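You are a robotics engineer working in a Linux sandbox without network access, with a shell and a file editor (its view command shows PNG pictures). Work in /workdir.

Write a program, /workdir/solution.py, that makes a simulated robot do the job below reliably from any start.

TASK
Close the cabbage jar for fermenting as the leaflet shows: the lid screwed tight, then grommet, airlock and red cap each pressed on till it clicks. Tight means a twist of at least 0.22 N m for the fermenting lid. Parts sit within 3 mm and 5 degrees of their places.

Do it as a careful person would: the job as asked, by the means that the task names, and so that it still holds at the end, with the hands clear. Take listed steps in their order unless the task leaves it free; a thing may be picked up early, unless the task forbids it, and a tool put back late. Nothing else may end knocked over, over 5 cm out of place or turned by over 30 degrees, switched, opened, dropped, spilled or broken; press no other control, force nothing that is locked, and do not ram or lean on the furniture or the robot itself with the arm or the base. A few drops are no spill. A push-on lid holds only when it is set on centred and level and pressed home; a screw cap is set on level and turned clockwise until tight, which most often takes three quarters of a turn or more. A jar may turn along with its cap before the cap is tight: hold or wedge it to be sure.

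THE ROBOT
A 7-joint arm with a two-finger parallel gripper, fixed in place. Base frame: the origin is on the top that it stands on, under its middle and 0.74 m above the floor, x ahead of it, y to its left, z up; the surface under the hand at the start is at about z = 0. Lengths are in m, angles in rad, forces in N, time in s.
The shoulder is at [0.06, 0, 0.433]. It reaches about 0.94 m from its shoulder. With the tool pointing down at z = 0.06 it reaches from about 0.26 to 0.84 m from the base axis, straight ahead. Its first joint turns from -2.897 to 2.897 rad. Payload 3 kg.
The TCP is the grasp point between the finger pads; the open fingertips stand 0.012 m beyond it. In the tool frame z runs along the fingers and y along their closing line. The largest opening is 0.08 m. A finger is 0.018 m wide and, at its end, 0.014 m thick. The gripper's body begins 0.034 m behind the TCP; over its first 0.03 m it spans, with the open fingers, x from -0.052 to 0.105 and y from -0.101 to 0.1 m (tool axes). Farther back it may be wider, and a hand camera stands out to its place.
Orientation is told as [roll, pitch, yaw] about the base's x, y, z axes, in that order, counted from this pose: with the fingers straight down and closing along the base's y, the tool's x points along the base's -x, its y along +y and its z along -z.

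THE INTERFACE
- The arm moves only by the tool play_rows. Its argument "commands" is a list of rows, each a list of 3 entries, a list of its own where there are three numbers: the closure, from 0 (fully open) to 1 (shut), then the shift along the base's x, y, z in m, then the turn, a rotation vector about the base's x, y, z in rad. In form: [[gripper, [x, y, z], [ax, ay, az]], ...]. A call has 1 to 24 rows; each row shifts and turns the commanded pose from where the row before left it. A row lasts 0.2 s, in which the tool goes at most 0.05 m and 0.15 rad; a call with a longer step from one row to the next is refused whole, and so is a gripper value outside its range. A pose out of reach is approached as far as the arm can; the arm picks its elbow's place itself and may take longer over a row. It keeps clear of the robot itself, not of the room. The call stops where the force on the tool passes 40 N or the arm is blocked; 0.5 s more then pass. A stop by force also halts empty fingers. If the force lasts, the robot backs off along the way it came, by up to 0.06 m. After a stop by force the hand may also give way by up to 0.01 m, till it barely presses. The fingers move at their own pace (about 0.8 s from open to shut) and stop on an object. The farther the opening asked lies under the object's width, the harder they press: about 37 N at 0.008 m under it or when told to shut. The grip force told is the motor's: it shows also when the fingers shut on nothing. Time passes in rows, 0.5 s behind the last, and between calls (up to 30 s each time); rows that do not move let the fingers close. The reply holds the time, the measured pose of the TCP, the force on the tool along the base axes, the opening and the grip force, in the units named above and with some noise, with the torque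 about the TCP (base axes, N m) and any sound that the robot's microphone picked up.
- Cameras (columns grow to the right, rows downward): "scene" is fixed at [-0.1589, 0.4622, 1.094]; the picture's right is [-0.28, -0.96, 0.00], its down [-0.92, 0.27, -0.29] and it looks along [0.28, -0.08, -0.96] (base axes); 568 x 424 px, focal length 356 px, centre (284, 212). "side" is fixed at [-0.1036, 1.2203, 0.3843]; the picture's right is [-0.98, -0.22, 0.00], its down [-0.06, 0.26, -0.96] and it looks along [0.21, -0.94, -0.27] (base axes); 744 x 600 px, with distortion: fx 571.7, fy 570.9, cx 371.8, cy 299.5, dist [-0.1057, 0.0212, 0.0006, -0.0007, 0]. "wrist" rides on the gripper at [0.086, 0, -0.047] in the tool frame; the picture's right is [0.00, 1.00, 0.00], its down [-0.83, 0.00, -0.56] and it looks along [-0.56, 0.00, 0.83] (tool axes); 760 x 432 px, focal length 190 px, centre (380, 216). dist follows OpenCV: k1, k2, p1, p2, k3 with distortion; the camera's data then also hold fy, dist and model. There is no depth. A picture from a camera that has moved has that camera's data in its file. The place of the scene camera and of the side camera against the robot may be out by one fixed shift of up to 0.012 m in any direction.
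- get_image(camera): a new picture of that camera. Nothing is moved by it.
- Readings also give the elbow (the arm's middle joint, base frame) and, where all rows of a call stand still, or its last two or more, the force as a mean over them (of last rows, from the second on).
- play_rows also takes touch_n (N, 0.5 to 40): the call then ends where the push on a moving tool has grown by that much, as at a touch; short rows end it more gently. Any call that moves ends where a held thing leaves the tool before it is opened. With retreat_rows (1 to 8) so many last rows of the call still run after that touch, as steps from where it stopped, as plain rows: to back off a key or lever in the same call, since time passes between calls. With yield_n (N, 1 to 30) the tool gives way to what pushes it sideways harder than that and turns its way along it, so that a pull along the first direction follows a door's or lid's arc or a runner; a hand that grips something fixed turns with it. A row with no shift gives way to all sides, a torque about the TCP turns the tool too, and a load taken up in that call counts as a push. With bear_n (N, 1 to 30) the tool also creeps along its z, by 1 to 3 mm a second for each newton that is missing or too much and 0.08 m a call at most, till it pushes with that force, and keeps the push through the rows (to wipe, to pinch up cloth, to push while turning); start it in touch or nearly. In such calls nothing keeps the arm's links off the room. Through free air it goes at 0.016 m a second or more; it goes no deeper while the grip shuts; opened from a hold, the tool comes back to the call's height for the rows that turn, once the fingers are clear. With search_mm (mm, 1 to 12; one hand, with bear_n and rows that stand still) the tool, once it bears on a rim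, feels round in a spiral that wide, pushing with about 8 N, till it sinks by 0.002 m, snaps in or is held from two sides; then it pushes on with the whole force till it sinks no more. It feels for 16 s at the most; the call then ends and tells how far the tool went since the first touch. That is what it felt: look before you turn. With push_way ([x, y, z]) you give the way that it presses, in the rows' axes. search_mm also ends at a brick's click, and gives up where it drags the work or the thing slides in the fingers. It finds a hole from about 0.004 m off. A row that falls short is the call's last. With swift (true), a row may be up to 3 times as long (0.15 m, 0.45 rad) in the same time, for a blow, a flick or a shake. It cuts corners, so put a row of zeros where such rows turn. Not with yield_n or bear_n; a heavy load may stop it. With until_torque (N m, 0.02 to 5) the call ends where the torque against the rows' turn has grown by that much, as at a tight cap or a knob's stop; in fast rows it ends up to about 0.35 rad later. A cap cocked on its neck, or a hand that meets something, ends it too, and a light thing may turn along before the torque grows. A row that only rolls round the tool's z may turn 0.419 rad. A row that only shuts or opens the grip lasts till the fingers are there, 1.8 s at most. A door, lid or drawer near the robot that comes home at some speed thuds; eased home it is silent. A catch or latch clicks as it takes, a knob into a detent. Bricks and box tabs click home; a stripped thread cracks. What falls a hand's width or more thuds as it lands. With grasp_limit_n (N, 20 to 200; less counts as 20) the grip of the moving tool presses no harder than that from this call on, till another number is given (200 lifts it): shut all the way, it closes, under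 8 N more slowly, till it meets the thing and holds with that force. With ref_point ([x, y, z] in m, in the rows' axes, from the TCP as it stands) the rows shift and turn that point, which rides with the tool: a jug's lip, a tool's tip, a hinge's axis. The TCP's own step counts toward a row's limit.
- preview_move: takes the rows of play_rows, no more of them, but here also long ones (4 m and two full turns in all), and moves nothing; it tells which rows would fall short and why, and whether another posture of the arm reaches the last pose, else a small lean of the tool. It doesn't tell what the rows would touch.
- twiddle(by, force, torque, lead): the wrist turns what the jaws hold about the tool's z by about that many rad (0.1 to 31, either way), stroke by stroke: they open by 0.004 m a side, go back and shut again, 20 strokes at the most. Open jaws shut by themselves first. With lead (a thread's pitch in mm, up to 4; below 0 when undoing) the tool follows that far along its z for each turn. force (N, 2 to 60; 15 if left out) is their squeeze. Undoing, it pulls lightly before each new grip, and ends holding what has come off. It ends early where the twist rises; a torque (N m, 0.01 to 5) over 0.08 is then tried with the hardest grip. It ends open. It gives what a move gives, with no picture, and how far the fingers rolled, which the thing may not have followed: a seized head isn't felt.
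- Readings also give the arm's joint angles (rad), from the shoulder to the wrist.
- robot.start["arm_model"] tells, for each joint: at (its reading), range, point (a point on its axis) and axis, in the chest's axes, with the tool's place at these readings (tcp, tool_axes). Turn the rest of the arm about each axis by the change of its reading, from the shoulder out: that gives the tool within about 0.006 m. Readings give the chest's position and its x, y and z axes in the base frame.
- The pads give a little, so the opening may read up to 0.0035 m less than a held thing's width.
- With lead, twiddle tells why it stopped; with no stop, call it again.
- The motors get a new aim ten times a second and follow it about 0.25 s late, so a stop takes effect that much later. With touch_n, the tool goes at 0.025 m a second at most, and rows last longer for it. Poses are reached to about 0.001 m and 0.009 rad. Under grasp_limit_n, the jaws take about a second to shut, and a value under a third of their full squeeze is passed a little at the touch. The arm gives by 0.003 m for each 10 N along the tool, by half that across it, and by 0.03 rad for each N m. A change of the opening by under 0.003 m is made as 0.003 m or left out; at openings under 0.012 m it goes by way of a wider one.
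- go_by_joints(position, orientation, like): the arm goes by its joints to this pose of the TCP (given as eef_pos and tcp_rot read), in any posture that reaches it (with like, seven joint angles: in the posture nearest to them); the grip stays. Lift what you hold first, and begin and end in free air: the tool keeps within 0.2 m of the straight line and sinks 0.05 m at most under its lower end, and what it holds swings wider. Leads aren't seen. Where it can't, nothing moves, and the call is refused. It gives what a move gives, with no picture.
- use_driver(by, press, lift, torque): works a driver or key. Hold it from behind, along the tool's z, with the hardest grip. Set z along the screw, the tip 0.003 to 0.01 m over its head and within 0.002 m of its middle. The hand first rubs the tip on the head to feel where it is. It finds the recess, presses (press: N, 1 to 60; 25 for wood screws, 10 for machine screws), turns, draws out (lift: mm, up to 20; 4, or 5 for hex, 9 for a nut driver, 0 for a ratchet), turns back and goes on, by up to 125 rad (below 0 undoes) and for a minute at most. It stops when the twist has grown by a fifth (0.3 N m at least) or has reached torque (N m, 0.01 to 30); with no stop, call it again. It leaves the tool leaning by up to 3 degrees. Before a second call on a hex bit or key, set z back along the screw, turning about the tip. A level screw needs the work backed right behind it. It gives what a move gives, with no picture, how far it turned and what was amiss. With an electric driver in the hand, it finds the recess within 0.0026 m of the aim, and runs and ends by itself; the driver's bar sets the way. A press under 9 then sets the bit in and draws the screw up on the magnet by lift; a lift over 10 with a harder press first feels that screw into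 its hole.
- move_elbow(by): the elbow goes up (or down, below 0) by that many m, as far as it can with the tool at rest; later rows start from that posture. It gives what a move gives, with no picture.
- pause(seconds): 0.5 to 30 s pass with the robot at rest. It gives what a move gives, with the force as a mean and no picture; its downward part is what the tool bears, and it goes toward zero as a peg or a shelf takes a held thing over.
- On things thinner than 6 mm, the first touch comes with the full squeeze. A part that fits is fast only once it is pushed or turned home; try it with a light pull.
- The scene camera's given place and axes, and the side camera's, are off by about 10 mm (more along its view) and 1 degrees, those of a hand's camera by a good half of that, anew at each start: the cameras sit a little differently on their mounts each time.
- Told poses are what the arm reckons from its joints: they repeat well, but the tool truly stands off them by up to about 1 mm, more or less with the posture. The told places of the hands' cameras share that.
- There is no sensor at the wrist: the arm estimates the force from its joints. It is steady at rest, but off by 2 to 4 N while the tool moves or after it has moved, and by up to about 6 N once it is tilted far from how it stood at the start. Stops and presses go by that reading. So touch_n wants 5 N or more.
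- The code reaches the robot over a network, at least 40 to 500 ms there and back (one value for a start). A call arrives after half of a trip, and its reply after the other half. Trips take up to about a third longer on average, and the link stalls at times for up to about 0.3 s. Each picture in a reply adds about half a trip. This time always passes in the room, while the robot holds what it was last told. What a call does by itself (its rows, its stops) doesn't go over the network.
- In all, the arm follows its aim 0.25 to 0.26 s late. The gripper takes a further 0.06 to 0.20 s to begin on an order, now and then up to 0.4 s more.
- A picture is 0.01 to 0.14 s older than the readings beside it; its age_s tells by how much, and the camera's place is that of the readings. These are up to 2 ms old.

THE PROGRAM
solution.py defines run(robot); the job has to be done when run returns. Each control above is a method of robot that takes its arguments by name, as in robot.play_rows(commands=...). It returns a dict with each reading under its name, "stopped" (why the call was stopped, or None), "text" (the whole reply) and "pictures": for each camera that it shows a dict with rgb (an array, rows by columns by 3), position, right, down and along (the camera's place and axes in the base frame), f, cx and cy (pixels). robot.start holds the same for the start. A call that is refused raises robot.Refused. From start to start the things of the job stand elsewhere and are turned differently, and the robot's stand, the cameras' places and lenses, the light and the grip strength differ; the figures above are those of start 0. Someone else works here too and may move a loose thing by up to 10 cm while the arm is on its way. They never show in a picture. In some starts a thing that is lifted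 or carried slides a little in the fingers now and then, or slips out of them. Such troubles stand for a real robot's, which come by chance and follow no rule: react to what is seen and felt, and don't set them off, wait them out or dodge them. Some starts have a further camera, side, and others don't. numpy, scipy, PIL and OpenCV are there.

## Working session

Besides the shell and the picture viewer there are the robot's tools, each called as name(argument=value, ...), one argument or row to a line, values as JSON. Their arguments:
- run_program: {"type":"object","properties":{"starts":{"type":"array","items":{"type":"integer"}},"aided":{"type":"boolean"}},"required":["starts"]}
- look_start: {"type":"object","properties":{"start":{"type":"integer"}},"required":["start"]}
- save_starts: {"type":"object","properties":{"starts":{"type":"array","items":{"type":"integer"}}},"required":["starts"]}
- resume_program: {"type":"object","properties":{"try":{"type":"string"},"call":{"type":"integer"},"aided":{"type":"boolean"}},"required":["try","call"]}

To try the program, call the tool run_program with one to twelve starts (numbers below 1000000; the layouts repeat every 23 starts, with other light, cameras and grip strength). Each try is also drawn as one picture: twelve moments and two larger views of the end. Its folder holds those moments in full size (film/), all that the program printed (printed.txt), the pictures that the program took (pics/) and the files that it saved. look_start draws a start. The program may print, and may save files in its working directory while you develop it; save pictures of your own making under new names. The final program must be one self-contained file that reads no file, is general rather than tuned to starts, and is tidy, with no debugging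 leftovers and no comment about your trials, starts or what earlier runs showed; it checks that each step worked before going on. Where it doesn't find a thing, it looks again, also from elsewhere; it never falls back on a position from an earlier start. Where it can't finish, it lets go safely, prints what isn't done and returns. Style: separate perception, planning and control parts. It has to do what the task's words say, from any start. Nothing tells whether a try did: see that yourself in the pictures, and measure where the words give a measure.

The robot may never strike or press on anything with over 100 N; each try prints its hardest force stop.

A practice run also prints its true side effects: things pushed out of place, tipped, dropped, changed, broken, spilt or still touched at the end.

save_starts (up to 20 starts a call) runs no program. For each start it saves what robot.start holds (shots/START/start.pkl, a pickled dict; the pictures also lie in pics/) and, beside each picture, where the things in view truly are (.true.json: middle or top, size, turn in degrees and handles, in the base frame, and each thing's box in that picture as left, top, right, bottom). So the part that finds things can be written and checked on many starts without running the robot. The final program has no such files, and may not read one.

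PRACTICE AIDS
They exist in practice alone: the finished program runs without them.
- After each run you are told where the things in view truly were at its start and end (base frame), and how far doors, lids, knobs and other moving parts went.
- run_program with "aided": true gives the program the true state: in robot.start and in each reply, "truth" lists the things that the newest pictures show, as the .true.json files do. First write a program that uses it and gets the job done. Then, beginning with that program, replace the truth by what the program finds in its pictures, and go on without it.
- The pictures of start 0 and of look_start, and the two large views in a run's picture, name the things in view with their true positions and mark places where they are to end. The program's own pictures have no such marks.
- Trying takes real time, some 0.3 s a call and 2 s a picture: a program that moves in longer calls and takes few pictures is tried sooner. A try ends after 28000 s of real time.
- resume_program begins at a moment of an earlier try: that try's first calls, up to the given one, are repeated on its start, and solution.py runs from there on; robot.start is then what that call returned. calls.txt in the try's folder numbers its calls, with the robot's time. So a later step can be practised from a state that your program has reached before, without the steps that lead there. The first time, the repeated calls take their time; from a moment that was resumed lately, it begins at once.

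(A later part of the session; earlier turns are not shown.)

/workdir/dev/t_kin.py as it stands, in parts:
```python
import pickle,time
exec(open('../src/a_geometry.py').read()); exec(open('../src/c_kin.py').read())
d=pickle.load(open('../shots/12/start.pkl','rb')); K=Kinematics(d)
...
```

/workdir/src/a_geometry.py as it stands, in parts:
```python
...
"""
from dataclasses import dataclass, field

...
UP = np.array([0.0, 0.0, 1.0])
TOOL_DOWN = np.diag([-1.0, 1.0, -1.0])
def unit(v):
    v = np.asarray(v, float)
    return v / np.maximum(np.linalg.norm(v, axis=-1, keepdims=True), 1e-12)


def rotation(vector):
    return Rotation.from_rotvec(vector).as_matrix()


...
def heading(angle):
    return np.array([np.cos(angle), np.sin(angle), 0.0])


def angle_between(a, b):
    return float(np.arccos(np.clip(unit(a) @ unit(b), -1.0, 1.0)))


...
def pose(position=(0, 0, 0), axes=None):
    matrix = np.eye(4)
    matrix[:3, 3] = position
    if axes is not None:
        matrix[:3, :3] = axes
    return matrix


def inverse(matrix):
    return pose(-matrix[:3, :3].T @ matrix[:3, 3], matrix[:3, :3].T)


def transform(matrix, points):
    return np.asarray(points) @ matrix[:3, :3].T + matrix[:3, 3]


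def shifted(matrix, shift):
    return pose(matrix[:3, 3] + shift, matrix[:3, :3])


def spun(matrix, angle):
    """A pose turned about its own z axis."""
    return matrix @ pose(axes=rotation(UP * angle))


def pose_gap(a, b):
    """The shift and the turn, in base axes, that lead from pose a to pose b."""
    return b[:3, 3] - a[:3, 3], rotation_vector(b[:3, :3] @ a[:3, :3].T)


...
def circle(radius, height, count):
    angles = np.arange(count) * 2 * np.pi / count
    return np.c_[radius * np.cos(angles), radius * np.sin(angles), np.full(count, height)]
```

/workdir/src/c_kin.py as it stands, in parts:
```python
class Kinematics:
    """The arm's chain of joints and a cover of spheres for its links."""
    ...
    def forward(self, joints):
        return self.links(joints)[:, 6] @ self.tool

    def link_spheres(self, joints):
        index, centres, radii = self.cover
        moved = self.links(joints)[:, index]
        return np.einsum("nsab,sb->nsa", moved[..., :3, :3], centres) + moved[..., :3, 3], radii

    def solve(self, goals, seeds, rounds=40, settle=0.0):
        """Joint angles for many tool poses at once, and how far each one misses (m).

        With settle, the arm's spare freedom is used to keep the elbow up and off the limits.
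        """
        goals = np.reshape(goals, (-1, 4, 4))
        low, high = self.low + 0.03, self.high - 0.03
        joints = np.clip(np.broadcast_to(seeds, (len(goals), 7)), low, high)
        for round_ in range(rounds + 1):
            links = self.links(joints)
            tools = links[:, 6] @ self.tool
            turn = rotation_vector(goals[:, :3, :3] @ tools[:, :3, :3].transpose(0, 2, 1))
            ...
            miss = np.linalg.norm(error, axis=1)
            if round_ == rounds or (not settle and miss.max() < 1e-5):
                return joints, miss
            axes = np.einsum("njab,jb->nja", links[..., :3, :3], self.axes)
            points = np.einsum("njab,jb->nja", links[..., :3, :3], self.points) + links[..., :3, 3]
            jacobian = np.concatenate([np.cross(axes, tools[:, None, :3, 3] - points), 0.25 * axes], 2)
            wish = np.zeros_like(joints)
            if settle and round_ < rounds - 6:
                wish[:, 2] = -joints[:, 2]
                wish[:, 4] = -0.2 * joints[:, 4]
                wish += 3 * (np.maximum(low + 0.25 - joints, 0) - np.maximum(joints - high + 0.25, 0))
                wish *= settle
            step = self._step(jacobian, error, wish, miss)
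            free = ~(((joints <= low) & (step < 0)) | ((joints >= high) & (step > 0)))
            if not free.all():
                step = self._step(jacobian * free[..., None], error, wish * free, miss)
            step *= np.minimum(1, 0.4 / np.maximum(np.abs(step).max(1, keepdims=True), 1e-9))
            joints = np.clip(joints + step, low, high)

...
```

View /workdir/dev/v.png

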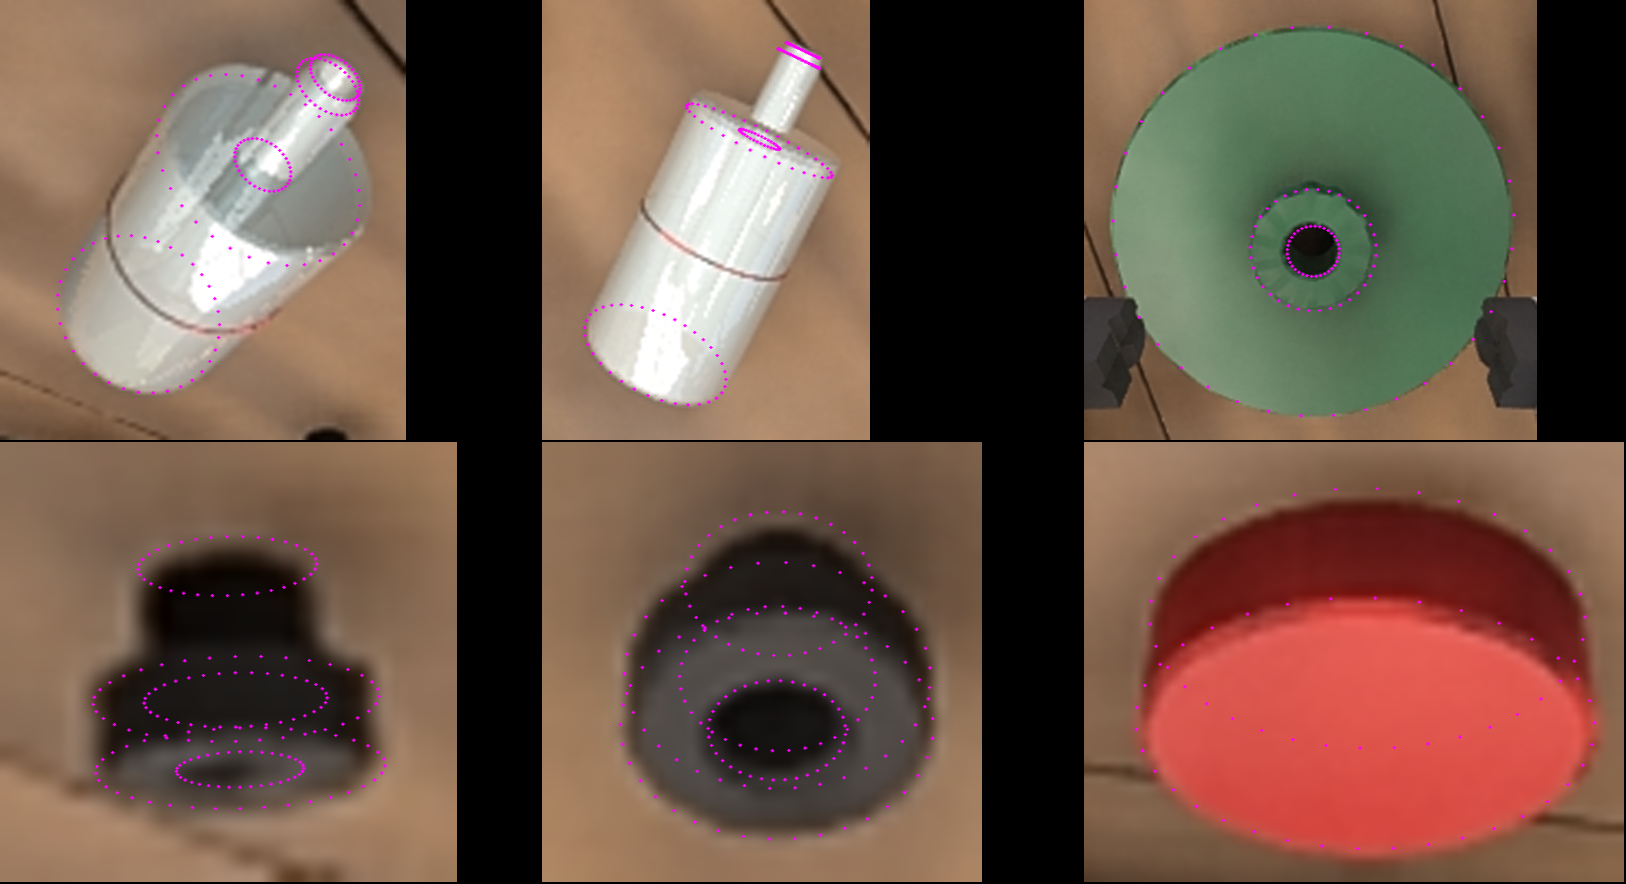

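```bash
cd /workdir/src; cat > a_world.py <<'E'
# Round things as stacked tubes (inner radius, outer radius, bottom, top) along their own z.
TUBES = {
    "jar": [(0.059, 0.066, 0, 0.150), (0.059, 0.073, 0.122, 0.131), (0, 0.060, 0, 0.092)],
    "follower": [(0, 0.0575, 0, 0.006), (0, 0.0078, 0, 0.046)],
    "weight": [(0, 0.045, 0, 0.014), (0, 0.020, 0, 0.028)],
    "gasket": [(0.0645, 0.0725, 0, 0.004)],
    "lid": [(0, 0.070, 0, 0.022), (0, 0.0193, 0, 0.038)],
    "grommet": [(0, 0.008, 0, 0.012), (0, 0.0125, 0.012, 0.018)],
    "airlock": [(0, 0.005, 0, 0.020), (0, 0.018, 0.020, 0.078)],
    "bell": [(0, 0.0105, 0, 0.036)],
    "cap": [(0, 0.021, 0, 0.012)],
}
# Other things as boxes (lower corner, upper corner) in their own axes.
BOXES = {
    "block": [((-0.060, -0.025, 0), (0.060, 0.025, 0.024))],
    "rest": [((-0.085, -0.050, 0), (0.085, 0.050, 0.004)),
             ((-0.045, -0.070, 0), (-0.035, 0.070, 0.016)),
             ((0.035, -0.070, 0), (0.045, 0.070, 0.016))],
}
# The leaflet's face leans back from its foot line (y = front) to its ridge.
LEAFLET = {"half_width": 0.21, "front": -0.0965, "ridge": 0.056, "back": 0.0965, "height": 0.265}
WALL_BEHIND_LEAFLET = 0.18
# The robot's own stand: plate and foot, then pedestal, column and camera pole as (x, y, tube).
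STAND_BOXES = [((-0.195, -0.120, 0.07), (0.146, 0.220, 0.10)), ((-0.095, -0.095, 0.10), (0.10, 0.095, 0.19))]
STAND_TUBES = [(0, 0, (0, 0.12, 0, 0.07)), (0.06, 0, (0, 0.075, 0.1, 0.38)), (-0.16, 0.19, (0, 0.045, 0.1, 1.3))]
SHOULDER_RADIUS = 0.12

ORDER = ["follower", "weight", "gasket", "lid", "grommet", "airlock", "bell", "cap"]
# Height of each part's lower end over the table once it is in its place.
SEAT = {"follower": 0.092, "weight": 0.0975, "gasket": 0.130, "lid": 0.134,
        "grommet": 0.160, "airlock": 0.158, "bell": 0.180, "cap": 0.226}
REST_HEIGHT = 0.016


def length_of(name):
    return max(tube[3] for tube in TUBES[name])


def radius_of(name):
    return max(tube[1] for tube in TUBES[name])


@dataclass
class Thing:
    name: str
    pose: np.ndarray
    doubt: float = 0.0

    @property
    def foot(self):
        return self.pose[:3, 3]

    @property
    def axis(self):
        return self.pose[:3, 2]

    @property
    def middle(self):
        return self.foot + (self.axis * length_of(self.name) / 2 if self.name in TUBES else 0)


E
cat > c_plan.py <<'E'
def tube_distance(points, tube):
    inner, outer, bottom, top = tube
    radius = np.hypot(points[..., 0], points[..., 1])
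    across = np.maximum(radius - outer, inner - radius) if inner else radius - outer
    along = np.maximum(points[..., 2] - top, bottom - points[..., 2])
    return np.hypot(np.maximum(across, 0), np.maximum(along, 0)) + np.minimum(np.maximum(across, along), 0)


def box_distance(points, box):
    beyond = np.maximum(box[0] - points, points - box[1])
    return np.linalg.norm(np.maximum(beyond, 0), axis=-1) + np.minimum(beyond.max(-1), 0)


def leaflet_distance(points):
    """Distance to the standing leaflet and to the wall behind it."""
    half, front, height = LEAFLET["half_width"], LEAFLET["front"], LEAFLET["height"]
    outward = unit([0, -height, LEAFLET["ridge"] - front])
    face = (points - [0, front, 0]) @ outward
    bulk = box_distance(points, ((-half, front, -1), (half, LEAFLET["back"], height)))
    wall = box_distance(points, ((-3, WALL_BEHIND_LEAFLET, -1), (3, 1, 0.42)))
    return np.minimum(np.maximum(face, bulk), wall)


def thing_distance(points, thing):
    local = transform(inverse(thing.pose), points)
    if thing.name in TUBES:
        distances = [tube_distance(local, tube) for tube in TUBES[thing.name]]
    elif thing.name in BOXES:
        distances = [box_distance(local, box) for box in BOXES[thing.name]]
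    else:
        distances = [leaflet_distance(local)]
    return np.min(distances, axis=0) - thing.doubt


def stand_distance(points):
    distances = [box_distance(points, box) for box in STAND_BOXES]
    distances += [tube_distance(points - [x, y, 0], tube) for x, y, tube in STAND_TUBES]
    return np.min(distances, axis=0)


def hand_spheres():
    """Rows of x, y, z, radius that cover the gripper's body, the camera and the flange."""
    spheres = [(x, y, -0.044, 0.010) for x in (-0.011, 0.011) for y in np.linspace(-0.093, 0.093, 13)]
    spheres += [(0, y, -0.070, 0.030) for y in np.linspace(-0.074, 0.074, 7)]
    spheres += [(x, y, -0.092, 0.018) for x in (-0.015, 0.015) for y in np.linspace(-0.087, 0.087, 7)]
    spheres += [(-0.042, y, z, 0.013) for y in (-0.011, 0.011) for z in (-0.054, -0.077)]
    spheres += [(0.092, 0, -0.057, 0.020), (0.068, 0, -0.073, 0.012), (0.047, 0, -0.085, 0.012)]
    spheres += [(0, y, -0.122, 0.026) for y in (-0.076, 0.076)] + [(0, 0, -0.125, 0.048)]
    return np.array(spheres)


def finger_spheres(opening):
    spheres = [(x, 0.007, z, 0.007) for x in (-0.003, 0.003) for z in (0.005, -0.005)]
    spheres += [(0, 0.014, -0.017, 0.012), (0, 0.017, -0.028, 0.012)]
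    spheres += [(x, y, 0.011, 0.001) for x in (-0.008, 0.008) for y in (0.001, 0.013)]
    return np.array([(x, side * (y + opening / 2), z, r) for x, y, z, r in spheres for side in (-1, 1)])


def part_spheres(name):
    """Small spheres along the rims of a round part, in its own axes."""
    spheres = []
    for _, outer, bottom, top in TUBES[name]:
        size = min(0.004, (top - bottom) / 2)
        for height in np.linspace(bottom + size, top - size, 1 + int((top - bottom) / 0.012)):
            ring = circle(outer - size, height, int(np.clip(outer / 0.003, 4, 24)))
            spheres.append(np.c_[ring, np.full(len(ring), size)])
    return np.vstack(spheres)


@dataclass
class Hand:
    """What the tool sweeps through the room: its opening and what it holds, in tool axes."""
    opening: float
    held: Thing = None


@dataclass
class Move:
    """A tool pose to work at, entered in a straight line from one that lies `back` from it."""
    tool: np.ndarray
    back: np.ndarray
    cost: float = 0.0
    joints: np.ndarray = None
    entry_joints: np.ndarray = None
    room: float = 0.0

    @property
    def entry(self):
        return shifted(self.tool, self.back)


class Planner:
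    """Finds postures and paths that keep clear of the things on the table and of the stand."""

    TRANSIT_ROOM = 0.025
    SWUNG_POSTURES = [(-0.7, 0.9, 0.9), (0.7, -0.9, -0.9), (0.3, -0.3, 1.8), (-0.3, 0.3, -1.8),
                      (0.0, 0.0, 2.6), (0.0, 0.0, -2.6)]

    def __init__(self, kinematics, things):
        self.arm = kinematics
        self.things = things
        self.body = hand_spheres()
        self.random = np.random.default_rng(0)

    def _distance(self, points, skip=()):
        nearest = np.minimum(points[..., 2], stand_distance(points))
        for name, thing in self.things.items():
            if name not in skip:
                nearest = np.minimum(nearest, thing_distance(points, thing))
        return nearest

    def _sweep(self, tools, spheres, skip=()):
        centres = np.einsum("nab,sb->nsa", tools[:, :3, :3], spheres[:, :3]) + tools[:, None, :3, 3]
        shoulder = np.linalg.norm(centres - self.arm.shoulder, axis=-1) - SHOULDER_RADIUS
        return (np.minimum(self._distance(centres, skip), shoulder) - spheres[:, 3]).min(1)

    def tool_room(self, tools, hand, touching=()):
        """Free room around the hand. Fingers and load may come near the things in `touching`."""
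        tools = np.reshape(tools, (-1, 4, 4))
        room = self._sweep(tools, self.body)
        room = np.minimum(room, self._sweep(tools, finger_spheres(hand.opening), touching) + (0.003 if touching else 0))
        if hand.held is not None:
            load = part_spheres(hand.held.name)
            load[:, :3] = transform(hand.held.pose, load[:, :3])
            if touching:
                tools = tools + pose(UP * 0.012) - np.eye(4)
            room = np.minimum(room, self._sweep(tools, load, touching))
        return room

    def link_room(self, joints):
        centres, radii = self.arm.link_spheres(joints)
        return (self._distance(centres) - radii).min(1)

    def room(self, joints, hand, touching=()):
        return np.minimum(self.tool_room(self.arm.forward(joints), hand, touching), self.link_room(joints))

    def rank(self, moves, hand, touching=(), least_room=0.003, swing=True):
        """The moves that the arm can make, the best first, each with its posture."""
        if not moves:
            return []
        tools, backs = np.array([m.tool for m in moves]), np.array([pose(m.back) - np.eye(4) for m in moves])
        rooms = np.min([self.tool_room(tools + s * backs, hand, touching) for s in (0, 0.5, 1)], axis=0)
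        index = np.flatnonzero(rooms >= least_room)
        if not len(index):
            return []
        natural, miss = self.arm.natural(tools[index])
        ranked = self._ranked(moves, index, natural, miss, rooms, least_room)
        if swing and (not ranked or ranked[0].cost > 1.0):
            seeds = np.repeat(natural, len(self.SWUNG_POSTURES), axis=0)
            swings = np.tile(self.SWUNG_POSTURES, (len(index), 1))
            seeds[:, [0, 2, 4]] += swings
            seeds[:, 6] -= swings[:, 2]
            seeds[:, 3] = np.minimum(seeds[:, 3], 2.7)
            index = np.repeat(index, len(self.SWUNG_POSTURES))
            joints, miss = self.arm.solve(tools[index], seeds, settle=0.1, upright=False)
            ranked += self._ranked(moves, index, joints, miss, rooms, least_room)
        return sorted(ranked, key=lambda move: move.cost)

    def _ranked(self, moves, index, joints, miss, rooms, least_room):
        index, joints = index[miss < 3e-4], joints[miss < 3e-4]
        if not len(index):
            return []
        entries, miss = self.arm.solve([moves[i].entry for i in index], joints, rounds=15)
        room = np.minimum(rooms[index], np.minimum(self.link_room(joints), self.link_room(entries)) - 0.005)
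        slack = np.minimum(self.arm.slack(joints), self.arm.slack(entries))
        stretch = np.maximum(1.0 - np.minimum(joints[:, 3], entries[:, 3]), 0)
        cost = (np.maximum(1 - room / 0.02, 0) ** 2 * 2 + np.maximum(1 - slack / 0.25, 0) ** 2 * 2 + 3 * stretch
                + 0.3 * np.abs(joints[:, 2]) + 0.15 * np.abs(joints[:, 4]))
        good = (miss < 3e-4) & (room >= least_room) & (slack > 0.045) & (np.abs(entries - joints).max(1) < 0.7)
        ranked = [Move(moves[i].tool, moves[i].back, moves[i].cost + c, q, e, r)
                  for i, c, q, e, r in zip(index[good], cost[good], joints[good], entries[good], room[good])]
        return sorted(ranked, key=lambda move: move.cost)

    def route(self, start, goal, hand):
        """Postures between which the arm can move joint by joint, or None."""
        ends = np.array([start, goal])
        end_room = self.room(ends, hand)
        end_room = np.minimum(0.7 * end_room, end_room - 0.001)

        def clear(a, b):
            steps = np.linspace(a, b, 2 + int(np.abs(b - a).max() / 0.025))
            away = np.linalg.norm(steps[:, None] - ends, axis=2)
            wanted = np.minimum(self.TRANSIT_ROOM, (end_room + 0.04 * away).min(1))
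            return all((self.room(steps[i::4], hand) >= wanted[i::4]).all() for i in range(min(4, len(steps))))

        if clear(start, goal):
            return [goal]
        tools = self.arm.forward(ends)
        for height in np.arange(0.08, 0.45, 0.04):
            raised = [shifted(tool, UP * max(height - tool[2, 3], 0)) for tool in tools]
            path = [start, *self.arm.solve(raised, ends)[0], goal]
            if all(clear(a, b) for a, b in zip(path, path[1:])):
                return self._shortened(path, clear)
        path = self._explore(start, goal, clear)
        return self._shortened(path, clear) if path else None

    def _explore(self, start, goal, clear):
        """Grows a tree of clear postures from each end until the two meet."""
        trees = [[(start, None)], [(goal, None)]]
        for round_ in range(400):
            grown, other = trees[round_ % 2], trees[1 - round_ % 2]
            aim = start + self.random.uniform() * (goal - start) + self.random.normal(0, 0.5, 7) - [0, 0.3, 0, 0.3, 0, 0, 0]
            aim = np.clip(aim, self.arm.low + 0.1, self.arm.high - 0.1)
            near = min(grown, key=lambda node: np.linalg.norm(node[0] - aim))
            step = near[0] + (aim - near[0]) * min(1, 0.5 / np.linalg.norm(aim - near[0]))
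            if not clear(near[0], step):
                continue
            grown.append((step, near))
            across = min(other, key=lambda node: np.linalg.norm(node[0] - step))
            if clear(step, across[0]):
                halves = []
                for node in (grown[-1], across):
                    halves.append([])
                    while node:
                        halves[-1].append(node[0])
                        node = node[1]
                path = halves[0][::-1] + halves[1]
                return path[::-1] if round_ % 2 else path
        return None

    @staticmethod
    def _shortened(path, clear):
        short, at = [], 0
        while at < len(path) - 1:
            at = next(i for i in range(len(path) - 1, at, -1) if i == at + 1 or clear(path[at], path[i]))
            short.append(path[at])
        return short


E
python3 - <<'E'
s=open('c_kin.py').read()
s=s.replace("rounds=40, settle=0.0):","rounds=40, settle=0.0, upright=True):").replace("""                wish[:, 2] = -joints[:, 2]
                wish[:, 4] = -0.2 * joints[:, 4]
""","""                if upright:
                    wish[:, 2] = -joints[:, 2]
                    wish[:, 4] = -0.2 * joints[:, 4]
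""").replace("With settle, the arm's spare freedom is used to keep the elbow up and off the limits.","With settle, the arm's spare freedom keeps it off its limits and, if upright, its elbow up.")
open('c_kin.py','w').write(s)
E
cat > c_tasks.py <<'E'
# How an upright part is gripped: width across, height of the TCP over its lower end, spare opening.
GRIP = {"follower": (0.0155, 0.037, 0.022), "weight": (0.040, 0.029, 0.020), "gasket": (0.008, 0.007, 0.016),
        "lid": (0.038, 0.037, 0.022), "grommet": (0.025, 0.021, 0.018), "airlock": (0.036, 0.068, 0.020),
        "bell": (0.021, 0.038, 0.018), "cap": (0.042, 0.015, 0.018)}
GASKET_MIDLINE = 0.0685


def leaning_tool(position, azimuth, lean=0.0, roll=0.0):
    """The tool pointing down, its camera behind it when facing the azimuth.

    With lean the fingertips swing forward about the closing line; with roll they swing sideways.
    """
    axes = rotation(UP * azimuth) @ rotation([roll, 0, 0]) @ rotation([0, -lean, 0]) @ TOOL_DOWN
    return pose(position, axes)


def fingertip_rise(lean):
    """How much higher than a straight TCP a leaning one must be for its fingertips to stay as high."""
    return 0.012 * (np.cos(lean) - 1) + 0.009 * abs(np.sin(lean))


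def grips_from_above(thing, leans, bearing, back=0.035):
    """Ways to take an upright part by its sides, or the gasket by its wall."""
    moves = []
    for azimuth in bearing + np.radians(np.arange(-180, 180, 10)):
        for lean in leans:
            position = thing.foot + thing.axis * (GRIP[thing.name][1] + fingertip_rise(lean))
            sides = (-1, 1) if thing.name == "gasket" else (0,)
            for side in sides:
                tool = leaning_tool(position + side * GASKET_MIDLINE * heading(azimuth + np.pi / 2), azimuth, lean)
                cost = 2 * abs(lean) + 0.1 * (1 - np.cos(azimuth - bearing))
                moves.append(Move(tool, -back * tool[:3, 2], cost))
    return moves


def grips_across(thing, along, leans, rolls=(0.0,)):
    """Ways to take a part that lies on its side; a positive lean points the fingers toward its foot."""
    moves = []
    direction = np.arctan2(thing.axis[1], thing.axis[0])
    for lean in leans:
        for roll in rolls:
            for facing in (1, -1):
                position = thing.foot + thing.axis * along
                tool = leaning_tool(position, direction + (np.pi if facing > 0 else 0), facing * lean, roll)
                moves.append(Move(tool, -0.04 * tool[:3, 2], 3 * abs(roll)))
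    return moves


def settings(held, target, back):
    """Tool poses that put a held part at a target pose, turned any way about the target's axis."""
    return [Move(spun(target, angle) @ inverse(held.pose), back) for angle in np.radians(np.arange(0, 360, 10))]


E
cd ../dev; cat > lib.py <<'E'
import pickle,time,json,glob,sys
for f in sorted(glob.glob('/workdir/src/*.py')): exec(compile(open(f).read(),f,'exec'))
exec(open('/workdir/dev/truth.py').read())
def load(s): return pickle.load(open(f'/workdir/shots/{s}/start.pkl','rb'))
def truths(s):
    T={}
    for k in (s%23,s):
      for f in glob.glob(f'/workdir/shots/{k}/pics/*.true.json'):
        for t in json.load(open(f))['things']: T[t['name']]=t
    return true_things(T.values())
E
cat > truth.py <<'E'
NAMES={'cabbage jar':'jar','cabbage follower':'follower','stoneware weight':'weight','jar gasket':'gasket','airlock bell':'bell','fermenting lid':'lid','lid grommet':'grommet','airlock body':'airlock','airlock cap':'cap','sauerkraut leaflet':'leaflet','airlock block':'block','gasket rest':'rest'}
def true_things(L):
    out={}
    for t in L:
        if t['name'] not in NAMES: continue
        n=NAMES[t['name']]; y=np.radians(t['yaw']); c=np.array(t['centre'])
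        R=rotation(UP*y)
        if t['tilt']>60 and n=='airlock': R=R@rotation([0,np.pi/2,0])
        out[n]=Thing(n,pose(c-R[:,2]*t['size'][2]/2,R)); out[n].tilt=t['tilt']
    if 'gasket' in out and 'rest' not in out: out['rest']=Thing('rest',shifted(out['gasket'].pose,[0,0,-0.016]))
    return out
E
cat > feas.py <<'E'
from lib import *
for s in range(23):
    K=Kinematics(load(s)); W=truths(s); P=Planner(K,W); out=[]; t0=time.time()
    J=W['jar'].foot
    for n in ORDER:
        t=W[n]; hand=Hand(GRIP[n][0]+GRIP[n][2]); b=np.arctan2(t.foot[1],t.foot[0]-.06)
        if abs(t.axis[2])>.9:
            r=P.rank(grips_from_above(t,[0],b),hand,(n,)); tag=''
            if not r or r[0].cost>2.5:
                r2=P.rank(grips_from_above(t,np.radians([-40,-30,-20,-10,10,20,30,40]),b),hand,(n,))
                tag=('*%.1f'%r[0].cost if r else '')+('L%d'%round(np.degrees(angle_between(r2[0].tool[:3,2],-UP))) if r2 else 'NONE'); r=r2
            if tag or r[0].cost>1: out.append(f'{n}:{tag}'+(f'({r[0].cost:.1f},{r[0].room*1000:.0f})' if r else ''))
        else:
            o=''
            for lean in (-40,-20,0,15,30,45):
                r=P.rank(grips_across(t,0.058,[np.radians(lean)],np.radians([-20,-10,0,10,20])),hand,(n,))
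                if r:
                    held=Thing(n,inverse(r[0].tool)@t.pose); del W[n]
                    p=P.rank(settings(held,pose(J+UP*SEAT[n]),UP*0.035),Hand(0.036,held),('grommet','lid','jar')); W[n]=t
                    o+=f' {lean}:{r[0].cost:.1f}/'+(f'{p[0].cost:.1f}' if p else '-')
            out.append('air['+o+']')
        W[n]=Thing(n,pose(J+UP*SEAT[n]))
    print(s,' '.join(out),f'{time.time()-t0:.0f}s')
E
python3 feas.py
```

```text
0 air[ 0:1.2/1.1] cap:(1.0,6) 0s
1 weight:L30(1.6,15) air[ -20:1.1/- 0:0.6/- 15:0.8/- 30:1.0/0.9 45:1.0/0.0] 1s
2 weight:L20(1.3,16) air[] bell:L10(0.6,29) 1s
3 weight:L30(2.4,15) gasket:(2.4,7) air[] 1s
4 follower:L30(1.2,16) air[] 0s
5 gasket:L10(0.9,10) air[ 0:1.1/1.3 15:1.2/0.1 30:1.1/0.9 45:1.0/0.0] 1s
6 weight:L20(1.0,20) gasket:(1.1,8) air[ -20:1.0/- 0:0.6/1.3 15:0.9/0.2 30:1.0/1.0] 1s
7 air[ -20:0.9/- 0:0.6/- 15:0.9/- 30:1.1/0.9 45:1.2/0.0] 0s
8 air[] 0s
9 grommet:L20(2.2,5) 0s
10 gasket:(1.1,10) grommet:L30(2.0,12) air[] bell:L20(0.7,27) 1s
11 weight:L30(1.3,15) gasket:L20(1.3,10) air[ -20:1.3/- 0:0.6/1.3 15:0.9/- 30:1.0/1.0 45:1.0/0.1] cap:(1.2,6) 2s
12 weight:L40(2.8,20) gasket:(1.1,10) air[ -20:1.0/- 0:0.6/- 15:0.9/-] cap:(1.0,6) 1s
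13 air[ 0:1.1/- 15:1.2/- 30:1.2/0.9 45:1.1/0.0] cap:(1.3,6) 0s
14 air[ -20:1.1/- 0:1.0/- 15:1.2/-] cap:(1.0,6) 0s
15 weight:L30(1.7,15) air[ -20:1.0/- 0:0.8/-] cap:(1.4,6) 1s
16 weight:(1.9,4) air[ -20:1.0/- 0:0.6/- 15:0.9/- 30:1.3/0.9] 0s
17 air[ -20:1.0/- 0:0.6/1.2 15:0.9/0.0 30:1.1/0.9 45:1.4/0.0] bell:L20(0.8,29) 1s
18 air[ -20:1.0/- 0:1.0/1.1 15:1.2/- 30:1.4/0.9 45:1.2/0.0] 1s
19 follower:(1.8,4) air[ 30:1.4/0.9 45:1.0/0.0] 0s
20 air[] 0s
21 weight:L10(0.3,20) gasket:(1.6,10) air[ 30:0.9/0.9 45:0.9/0.0] cap:(1.0,6) 1s
22 weight:L10(0.5,20) air[ -20:1.0/- 0:0.6/1.2 15:1.1/-] cap:(1.4,6) 1s
```

```bash
cd /workdir/src; python3 - <<'E'
s=open('c_plan.py').read()
old=s[s.index("    def _distance(self"):s.index("    def room(self")]
new='''    def _distance(self, points, skip=()):
        nearest = stand_distance(points)
        for name, thing in self.things.items():
            if name not in skip:
                nearest = np.minimum(nearest, thing_distance(points, thing))
        return nearest

    def _sweep(self, tools, spheres, skip=(), table_weight=1.0):
        centres = np.einsum("nab,sb->nsa", tools[:, :3, :3], spheres[:, :3]) + tools[:, None, :3, 3]
        shoulder = np.linalg.norm(centres - self.arm.shoulder, axis=-1) - SHOULDER_RADIUS
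        around = np.minimum(self._distance(centres, skip), shoulder) - spheres[:, 3]
        return np.minimum(around, table_weight * (centres[..., 2] - spheres[:, 3])).min(1)

    def tool_room(self, tools, hand, touching=()):
        """Free room around the hand. At work, fingers and load may come near what is in `touching`."""
        tools = np.reshape(tools, (-1, 4, 4))
        fingers = finger_spheres(hand.opening)
        rooms = [self._sweep(tools, self.body, table_weight=1.5),
                 self._sweep(tools, fingers, touching, 4.0) * (2 if touching else 1)]
        if hand.held is not None:
            load = part_spheres(hand.held.name)
            load[:, :3] = transform(hand.held.pose, load[:, :3])
            rooms.append(self._sweep(tools + pose(UP * 0.02 * bool(touching)) - np.eye(4), load, touching))
        return np.min(rooms, axis=0)

    def link_room(self, joints):
        centres, radii = self.arm.link_spheres(joints)
        return (np.minimum(self._distance(centres), centres[..., 2]) - radii).min(1)

'''
s=s.replace(old,new)
s=s.replace('''        index = np.flatnonzero(rooms >= least_room)
        if not len(index):''','''        index = np.flatnonzero(rooms >= least_room)
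        promise = np.array([moves[i].cost for i in index]) + self._tightness(rooms[index])
        index = index[np.argsort(promise)[:400]]
        if not len(index):''')
s=s.replace("cost = (np.maximum(1 - room / 0.02, 0) ** 2 * 2 +","cost = (self._tightness(room) +")
s=s.replace('''    def _ranked(self''','''    @staticmethod
    def _tightness(room):
        return 3 * np.maximum(1 - room / 0.018, 0) ** 2

    def _ranked(self''')
s=s.replace('''        ranked = [Move(moves[i].tool, moves[i].back, moves[i].cost + c, q, e, r)
''','''        ranked = [replace(moves[i], cost=moves[i].cost + c, joints=q, entry_joints=e, room=r)
''')
s=s.replace('''    cost: float = 0.0
    joints''','''    cost: float = 0.0
    width: float = 0.0
    joints''')
open('c_plan.py','w').write(s)
s=open('a_geometry.py').read().replace("import dataclass, field","import dataclass, replace"); open('a_geometry.py','w').write(s)
E
cat > d_arm.py <<'E'
# =============================================================================
# Control
# =============================================================================

class Setback(Exception):
    """A step did not go as planned; the job looks again and retries it."""


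class Arm:
    """Moves the robot and keeps its newest readings."""

    FULL_OPENING = 0.08

    def __init__(self, robot):
        self.robot = robot
        self.reply = robot.start
        self.closure = 1 - robot.start["gripper_width"] / self.FULL_OPENING
        self.clicks = 0

    @property
    def tool(self):
        return pose(self.reply["eef_pos"], Rotation.from_euler("xyz", self.reply["tcp_rot"]).as_matrix() @ TOOL_DOWN)

    @property
    def joints(self):
        return np.array(self.reply["joint angles"])

    @property
    def opening(self):
        return self.reply["gripper_width"]

    def _note(self, reply):
        self.reply = reply
        self.clicks += "click" in reply["text"]
        return reply["stopped"]

    def play(self, steps, **options):
        """Plays (shift, turn) steps and tells why they were stopped, if they were."""
        rows = [[float(np.clip(self.closure, 0, 1)), list(map(float, shift)), list(map(float, turn))]
                for shift, turn in steps]
        for first in range(0, len(rows), 24):
            if self._note(self.robot.play_rows(commands=rows[first:first + 24], **options)):
                break
        return self.reply["stopped"]

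    def hold(self, rows=1, **options):
        return self.play([(np.zeros(3), np.zeros(3))] * rows, **options)

    def line(self, goal, step=0.01, **options):
        shift, turn = pose_gap(self.tool, goal)
        count = int(max(1, np.ceil(np.linalg.norm(shift) / step), np.ceil(np.linalg.norm(turn) / 0.08)))
        return self.play([(shift / count, turn / count)] * count, **options)

    def settle(self, goal, within=0.0004):
        """Small corrections until the tool stands at the goal."""
        for _ in range(4):
            shift, turn = pose_gap(self.tool, goal)
            if np.linalg.norm(shift) < within and np.linalg.norm(turn) < 0.008:
                return
            if self.line(goal, step=0.006):
                raise Setback("the hand met something")

    def swing(self, joints, tool):
        """Goes joint by joint to a posture, in which the tool stands at the given pose."""
        angles = Rotation.from_matrix(tool[:3, :3] @ TOOL_DOWN).as_euler("xyz")
        try:
            reply = self.robot.go_by_joints(position=tool[:3, 3].tolist(), orientation=angles.tolist(),
                                            like=np.asarray(joints).tolist())
        except self.robot.Refused as refusal:
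            raise Setback(f"the arm refused a posture ({refusal})")
        if self._note(reply):
            raise Setback(f"the arm was stopped on its way ({reply['stopped']})")

    def open_to(self, width):
        self.closure = 1 - min(width, self.FULL_OPENING) / self.FULL_OPENING
        self.hold()

    def shut(self):
        self.closure = 1.0
        self.hold()

    def picture(self, camera):
        return self.robot.get_image(camera=camera)["pictures"][camera]


E
cd ..; cat > dev/ph2.py <<'E'
import pickle
class J:
    def __init__(s,robot):
        s.r=robot; s.a=Arm(robot); s.K=Kinematics(robot.start); s.W={}; s.P=Planner(s.K,s.W); s.held=None; s.raw={}; s.k=0
        s.see('scene')
    def see(s,cam='wrist',name=None):
        o=s.r.get_image(camera=cam); 
        for t in o['truth']: s.raw[NAMES.get(t['name'])]=t
        s.W.update(true_things(o['truth']))
        if s.held: s.W.pop(s.held.name,None)
        if name: pickle.dump(dict(pic=o['pictures'][cam],last={k:v for k,v in s.a.reply.items() if k!='pictures'},truth=dict(s.raw),held=s.held and s.held.pose),open(f'{name}.pkl','wb'))
    def tr(s,*ns):
        for n in ns: t=s.raw[n]; print('   truth',n,t['centre'],t['yaw'],t['tilt'],t['foot_top_z'])
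    def st(s,tag=''):
        o=s.a.reply; std=('stopped','text','clock','eef_pos','tcp_rot','contact_force','wrist_torque','gripper_width','finger_force','joint angles','elbow','chest position','chest axes','truth','pictures','stops so far',"joints allow a turn about the tool's z of",'arm_model')
        print(tag,'t',o['clock'],o['eef_pos'],'F',o['contact_force'],'w',o['gripper_width'],(o['stopped'] or '')[11:50],{k:v for k,v in o.items() if k not in std and not k.startswith('stopped')})
    def travel(s,m):
        path=s.P.route(s.a.joints,m.entry_joints,Hand(s.a.opening,s.held))
        for q in path:
            q0=s.a.joints; n=int(np.ceil(np.abs(q-q0).max()/1.0))
            for i in range(1,n+1):
                qq=q0+(q-q0)*i/n; s.a.swing(qq,s.K.forward(qq)[0])
        print('  travel',len(path),np.round(s.a.joints-m.entry_joints,2),'cost %.1f room %.3f'%(m.cost,m.room))
        s.a.settle(m.entry,0.001)
    def take(s,n,moves=None):
        t=s.W[n]; hand=Hand(GRIP[n][0]+GRIP[n][2]); b=np.arctan2(t.foot[1],t.foot[0]-.06)
        m=s.P.rank(moves or grips_from_above(t,[0],b),hand,(n,))[0]
        s.a.open_to(hand.opening); s.travel(m); s.see(name=n+'_pre')
        s.a.line(m.tool,step=0.004,touch_n=8); s.st(n+' down'); s.a.settle(m.tool); s.see(name=n+'_at')
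        s.a.shut(); s.st('shut'); s.held=Thing(n,inverse(s.a.tool)@t.pose); del s.W[n]
        s.a.line(shifted(s.a.tool,UP*0.025)); s.see(name=n+'_held'); s.tr(n); print('   expect',np.round(Thing(n,s.a.tool@s.held.pose).middle,4))
    def hover(s,n,z,touching,back=0.03):
        c=s.W['jar'].foot; m=s.P.rank(settings(s.held,pose([c[0],c[1],z]),UP*back),Hand(s.a.opening,s.held),touching)[0]
        s.travel(m); s.see(name=n+'_hover'); s.tr(n); return m
    def release(s,n,spare=0.012,up=0.04):
        s.a.open_to(s.a.opening+spare); s.held=None; s.a.line(shifted(s.a.tool,-s.a.tool[:3,2]*up)); s.see(name=n+'_done'); s.tr(n)
E
cat src/*.py dev/truth.py dev/ph2.py > solution.py; cat >> solution.py <<'E'
def run(robot):
    j=J(robot); a=j.a
    for n,dz in [('follower',0),('weight',0),('gasket',0.022),('lid',0.006)]:
        j.take(n); m=j.hover(n,SEAT[n]+dz,('jar','follower','weight','gasket'),0.07 if dz==0 else 0.03)
        a.line(shifted(m.tool,UP*0.008),step=0.005,touch_n=8); j.st('in'); a.line(shifted(m.tool,-UP*0.003),step=0.001,touch_n=6); j.st('touch'); j.see(name=n+'_set'); j.tr(n)
        if n!='lid': j.release(n)
    for k in range(5):
        a.open_to(0.05); turn=min(4,int((a.joints[6]+3.3)/(np.pi/6)/2))*2*np.pi/6
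        a.line(shifted(a.tool,UP*0.003)); a.line(spun(a.tool,-turn/2),step=1); a.line(spun(a.tool,-turn/2)); a.line(shifted(a.tool,-UP*0.012),step=0.001,touch_n=6); a.shut(); j.st('regrip')
        r=a.play([([0,0,0],[0,0,-0.08])]*int(turn/0.08),bear_n=25,until_torque=0.6); j.st('turn'); j.see(); j.tr('lid','jar')
        if r: break
    j.release('lid')
    j.take('grommet')
    m=j.hover('grommet',0.172,('lid',),0.01)
E
```

```text
(no output)
```

run_program(
  starts=[7],
  aided=true,
)

```text
start 7: the program crashed; ended at 7 s after 5 calls; force stops 0; side effects: none; picture: runs/012_start7/film.png
truly, at the start (base frame, m): cabbage jar middle [0.425, 0.15, 0.075], turned -111.0 degrees; cabbage follower middle [0.224, 0.053, 0.023], turned 171.0 degrees; stoneware weight middle [0.029, 0.403, 0.014], turned -121.0 degrees; jar gasket middle [0.3, 0.406, 0.018], turned -29.0 degrees; airlock bell middle [0.442, -0.204, 0.018], turned -126.0 degrees; fermenting lid middle [0.575, 0.022, 0.019], turned -35.0 degrees; lid grommet middle [0.356, -0.083, 0.009], turned 0.0 degrees; airlock body middle [0.709, -0.207, 0.018], turned 122.0 degrees; airlock cap middle [0.665, -0.086, 0.006], turned -140.0 degrees; gasket rest middle [0.3, 0.406, 0.008], turned -29.0 degrees
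truly, at the end (base frame, m): cabbage jar middle [0.425, 0.15, 0.075], turned -111.0 degrees; cabbage follower middle [0.224, 0.053, 0.023], turned 171.0 degrees; stoneware weight middle [0.029, 0.403, 0.014], turned -121.0 degrees; jar gasket middle [0.3, 0.406, 0.018], turned -29.0 degrees; airlock bell middle [0.442, -0.204, 0.018], turned -126.0 degrees; fermenting lid middle [0.575, 0.022, 0.019], turned -35.0 degrees; lid grommet middle [0.356, -0.083, 0.009], turned 0.0 degrees; airlock body middle [0.709, -0.207, 0.018], turned 122.0 degrees; airlock cap middle [0.665, -0.086, 0.006], turned -140.0 degrees; gasket rest middle [0.3, 0.406, 0.008], turned -29.0 degrees; airlock block middle [0.474, -0.106, 0.012], turned -45.0 degrees
Traceback (most recent call last):
  File "solution.py", line 615, in swing
    reply = self.robot.go_by_joints(position=tool[:3, 3].tolist(), orientation=angles.tolist(),
Refused: it found no way there; nothing moved

During handling of the above exception, another exception occurred:

Traceback (most recent call last):
  File "solution.py", line 684, in run
    j.take(n); m=j.hover(n,SEAT[n]+dz,('jar','follower','weight','gasket'),0.07 if dz==0 else 0.03)
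    ~~~~~~^^^
  File "solution.py", line 672, in take
    s.a.open_to(hand.opening); s.travel(m); s.see(name=n+'_pre')
                               ~~~~~~~~^^^
  File "solution.py", line 666, in travel
    qq=q0+(q-q0)*i/n; s.a.swing(qq,s.K.forward(qq)[0])
                      ~~~~~~~~~^^^^^^^^^^^^^^^^^^^^^^^
  File "solution.py", line 618, in swing
    raise Setback(f"the arm refused a posture ({refusal})")
<run_path>.Setback: the arm refused a posture (it found no way there; nothing moved)
```

```bash
cd /workdir; cut -c1-190 runs/012_start7/printed.txt | head -60; tail -1 runs/012_start7/calls.txt
```

```text
Traceback (most recent call last):
  File "solution.py", line 615, in swing
    reply = self.robot.go_by_joints(position=tool[:3, 3].tolist(), orientation=angles.tolist(),
Refused: it found no way there; nothing moved

During handling of the above exception, another exception occurred:

Traceback (most recent call last):
  File "solution.py", line 684, in run
    j.take(n); m=j.hover(n,SEAT[n]+dz,('jar','follower','weight','gasket'),0.07 if dz==0 else 0.03)
    ~~~~~~^^^
  File "solution.py", line 672, in take
    s.a.open_to(hand.opening); s.travel(m); s.see(name=n+'_pre')
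                               ~~~~~~~~^^^
  File "solution.py", line 666, in travel
    qq=q0+(q-q0)*i/n; s.a.swing(qq,s.K.forward(qq)[0])
                      ~~~~~~~~~^^^^^^^^^^^^^^^^^^^^^^^
  File "solution.py", line 618, in swing
    raise Setback(f"the arm refused a posture ({refusal})")
<run_path>.Setback: the arm refused a posture (it found no way there; nothing moved)
4 6.2 s go_by_joints
```

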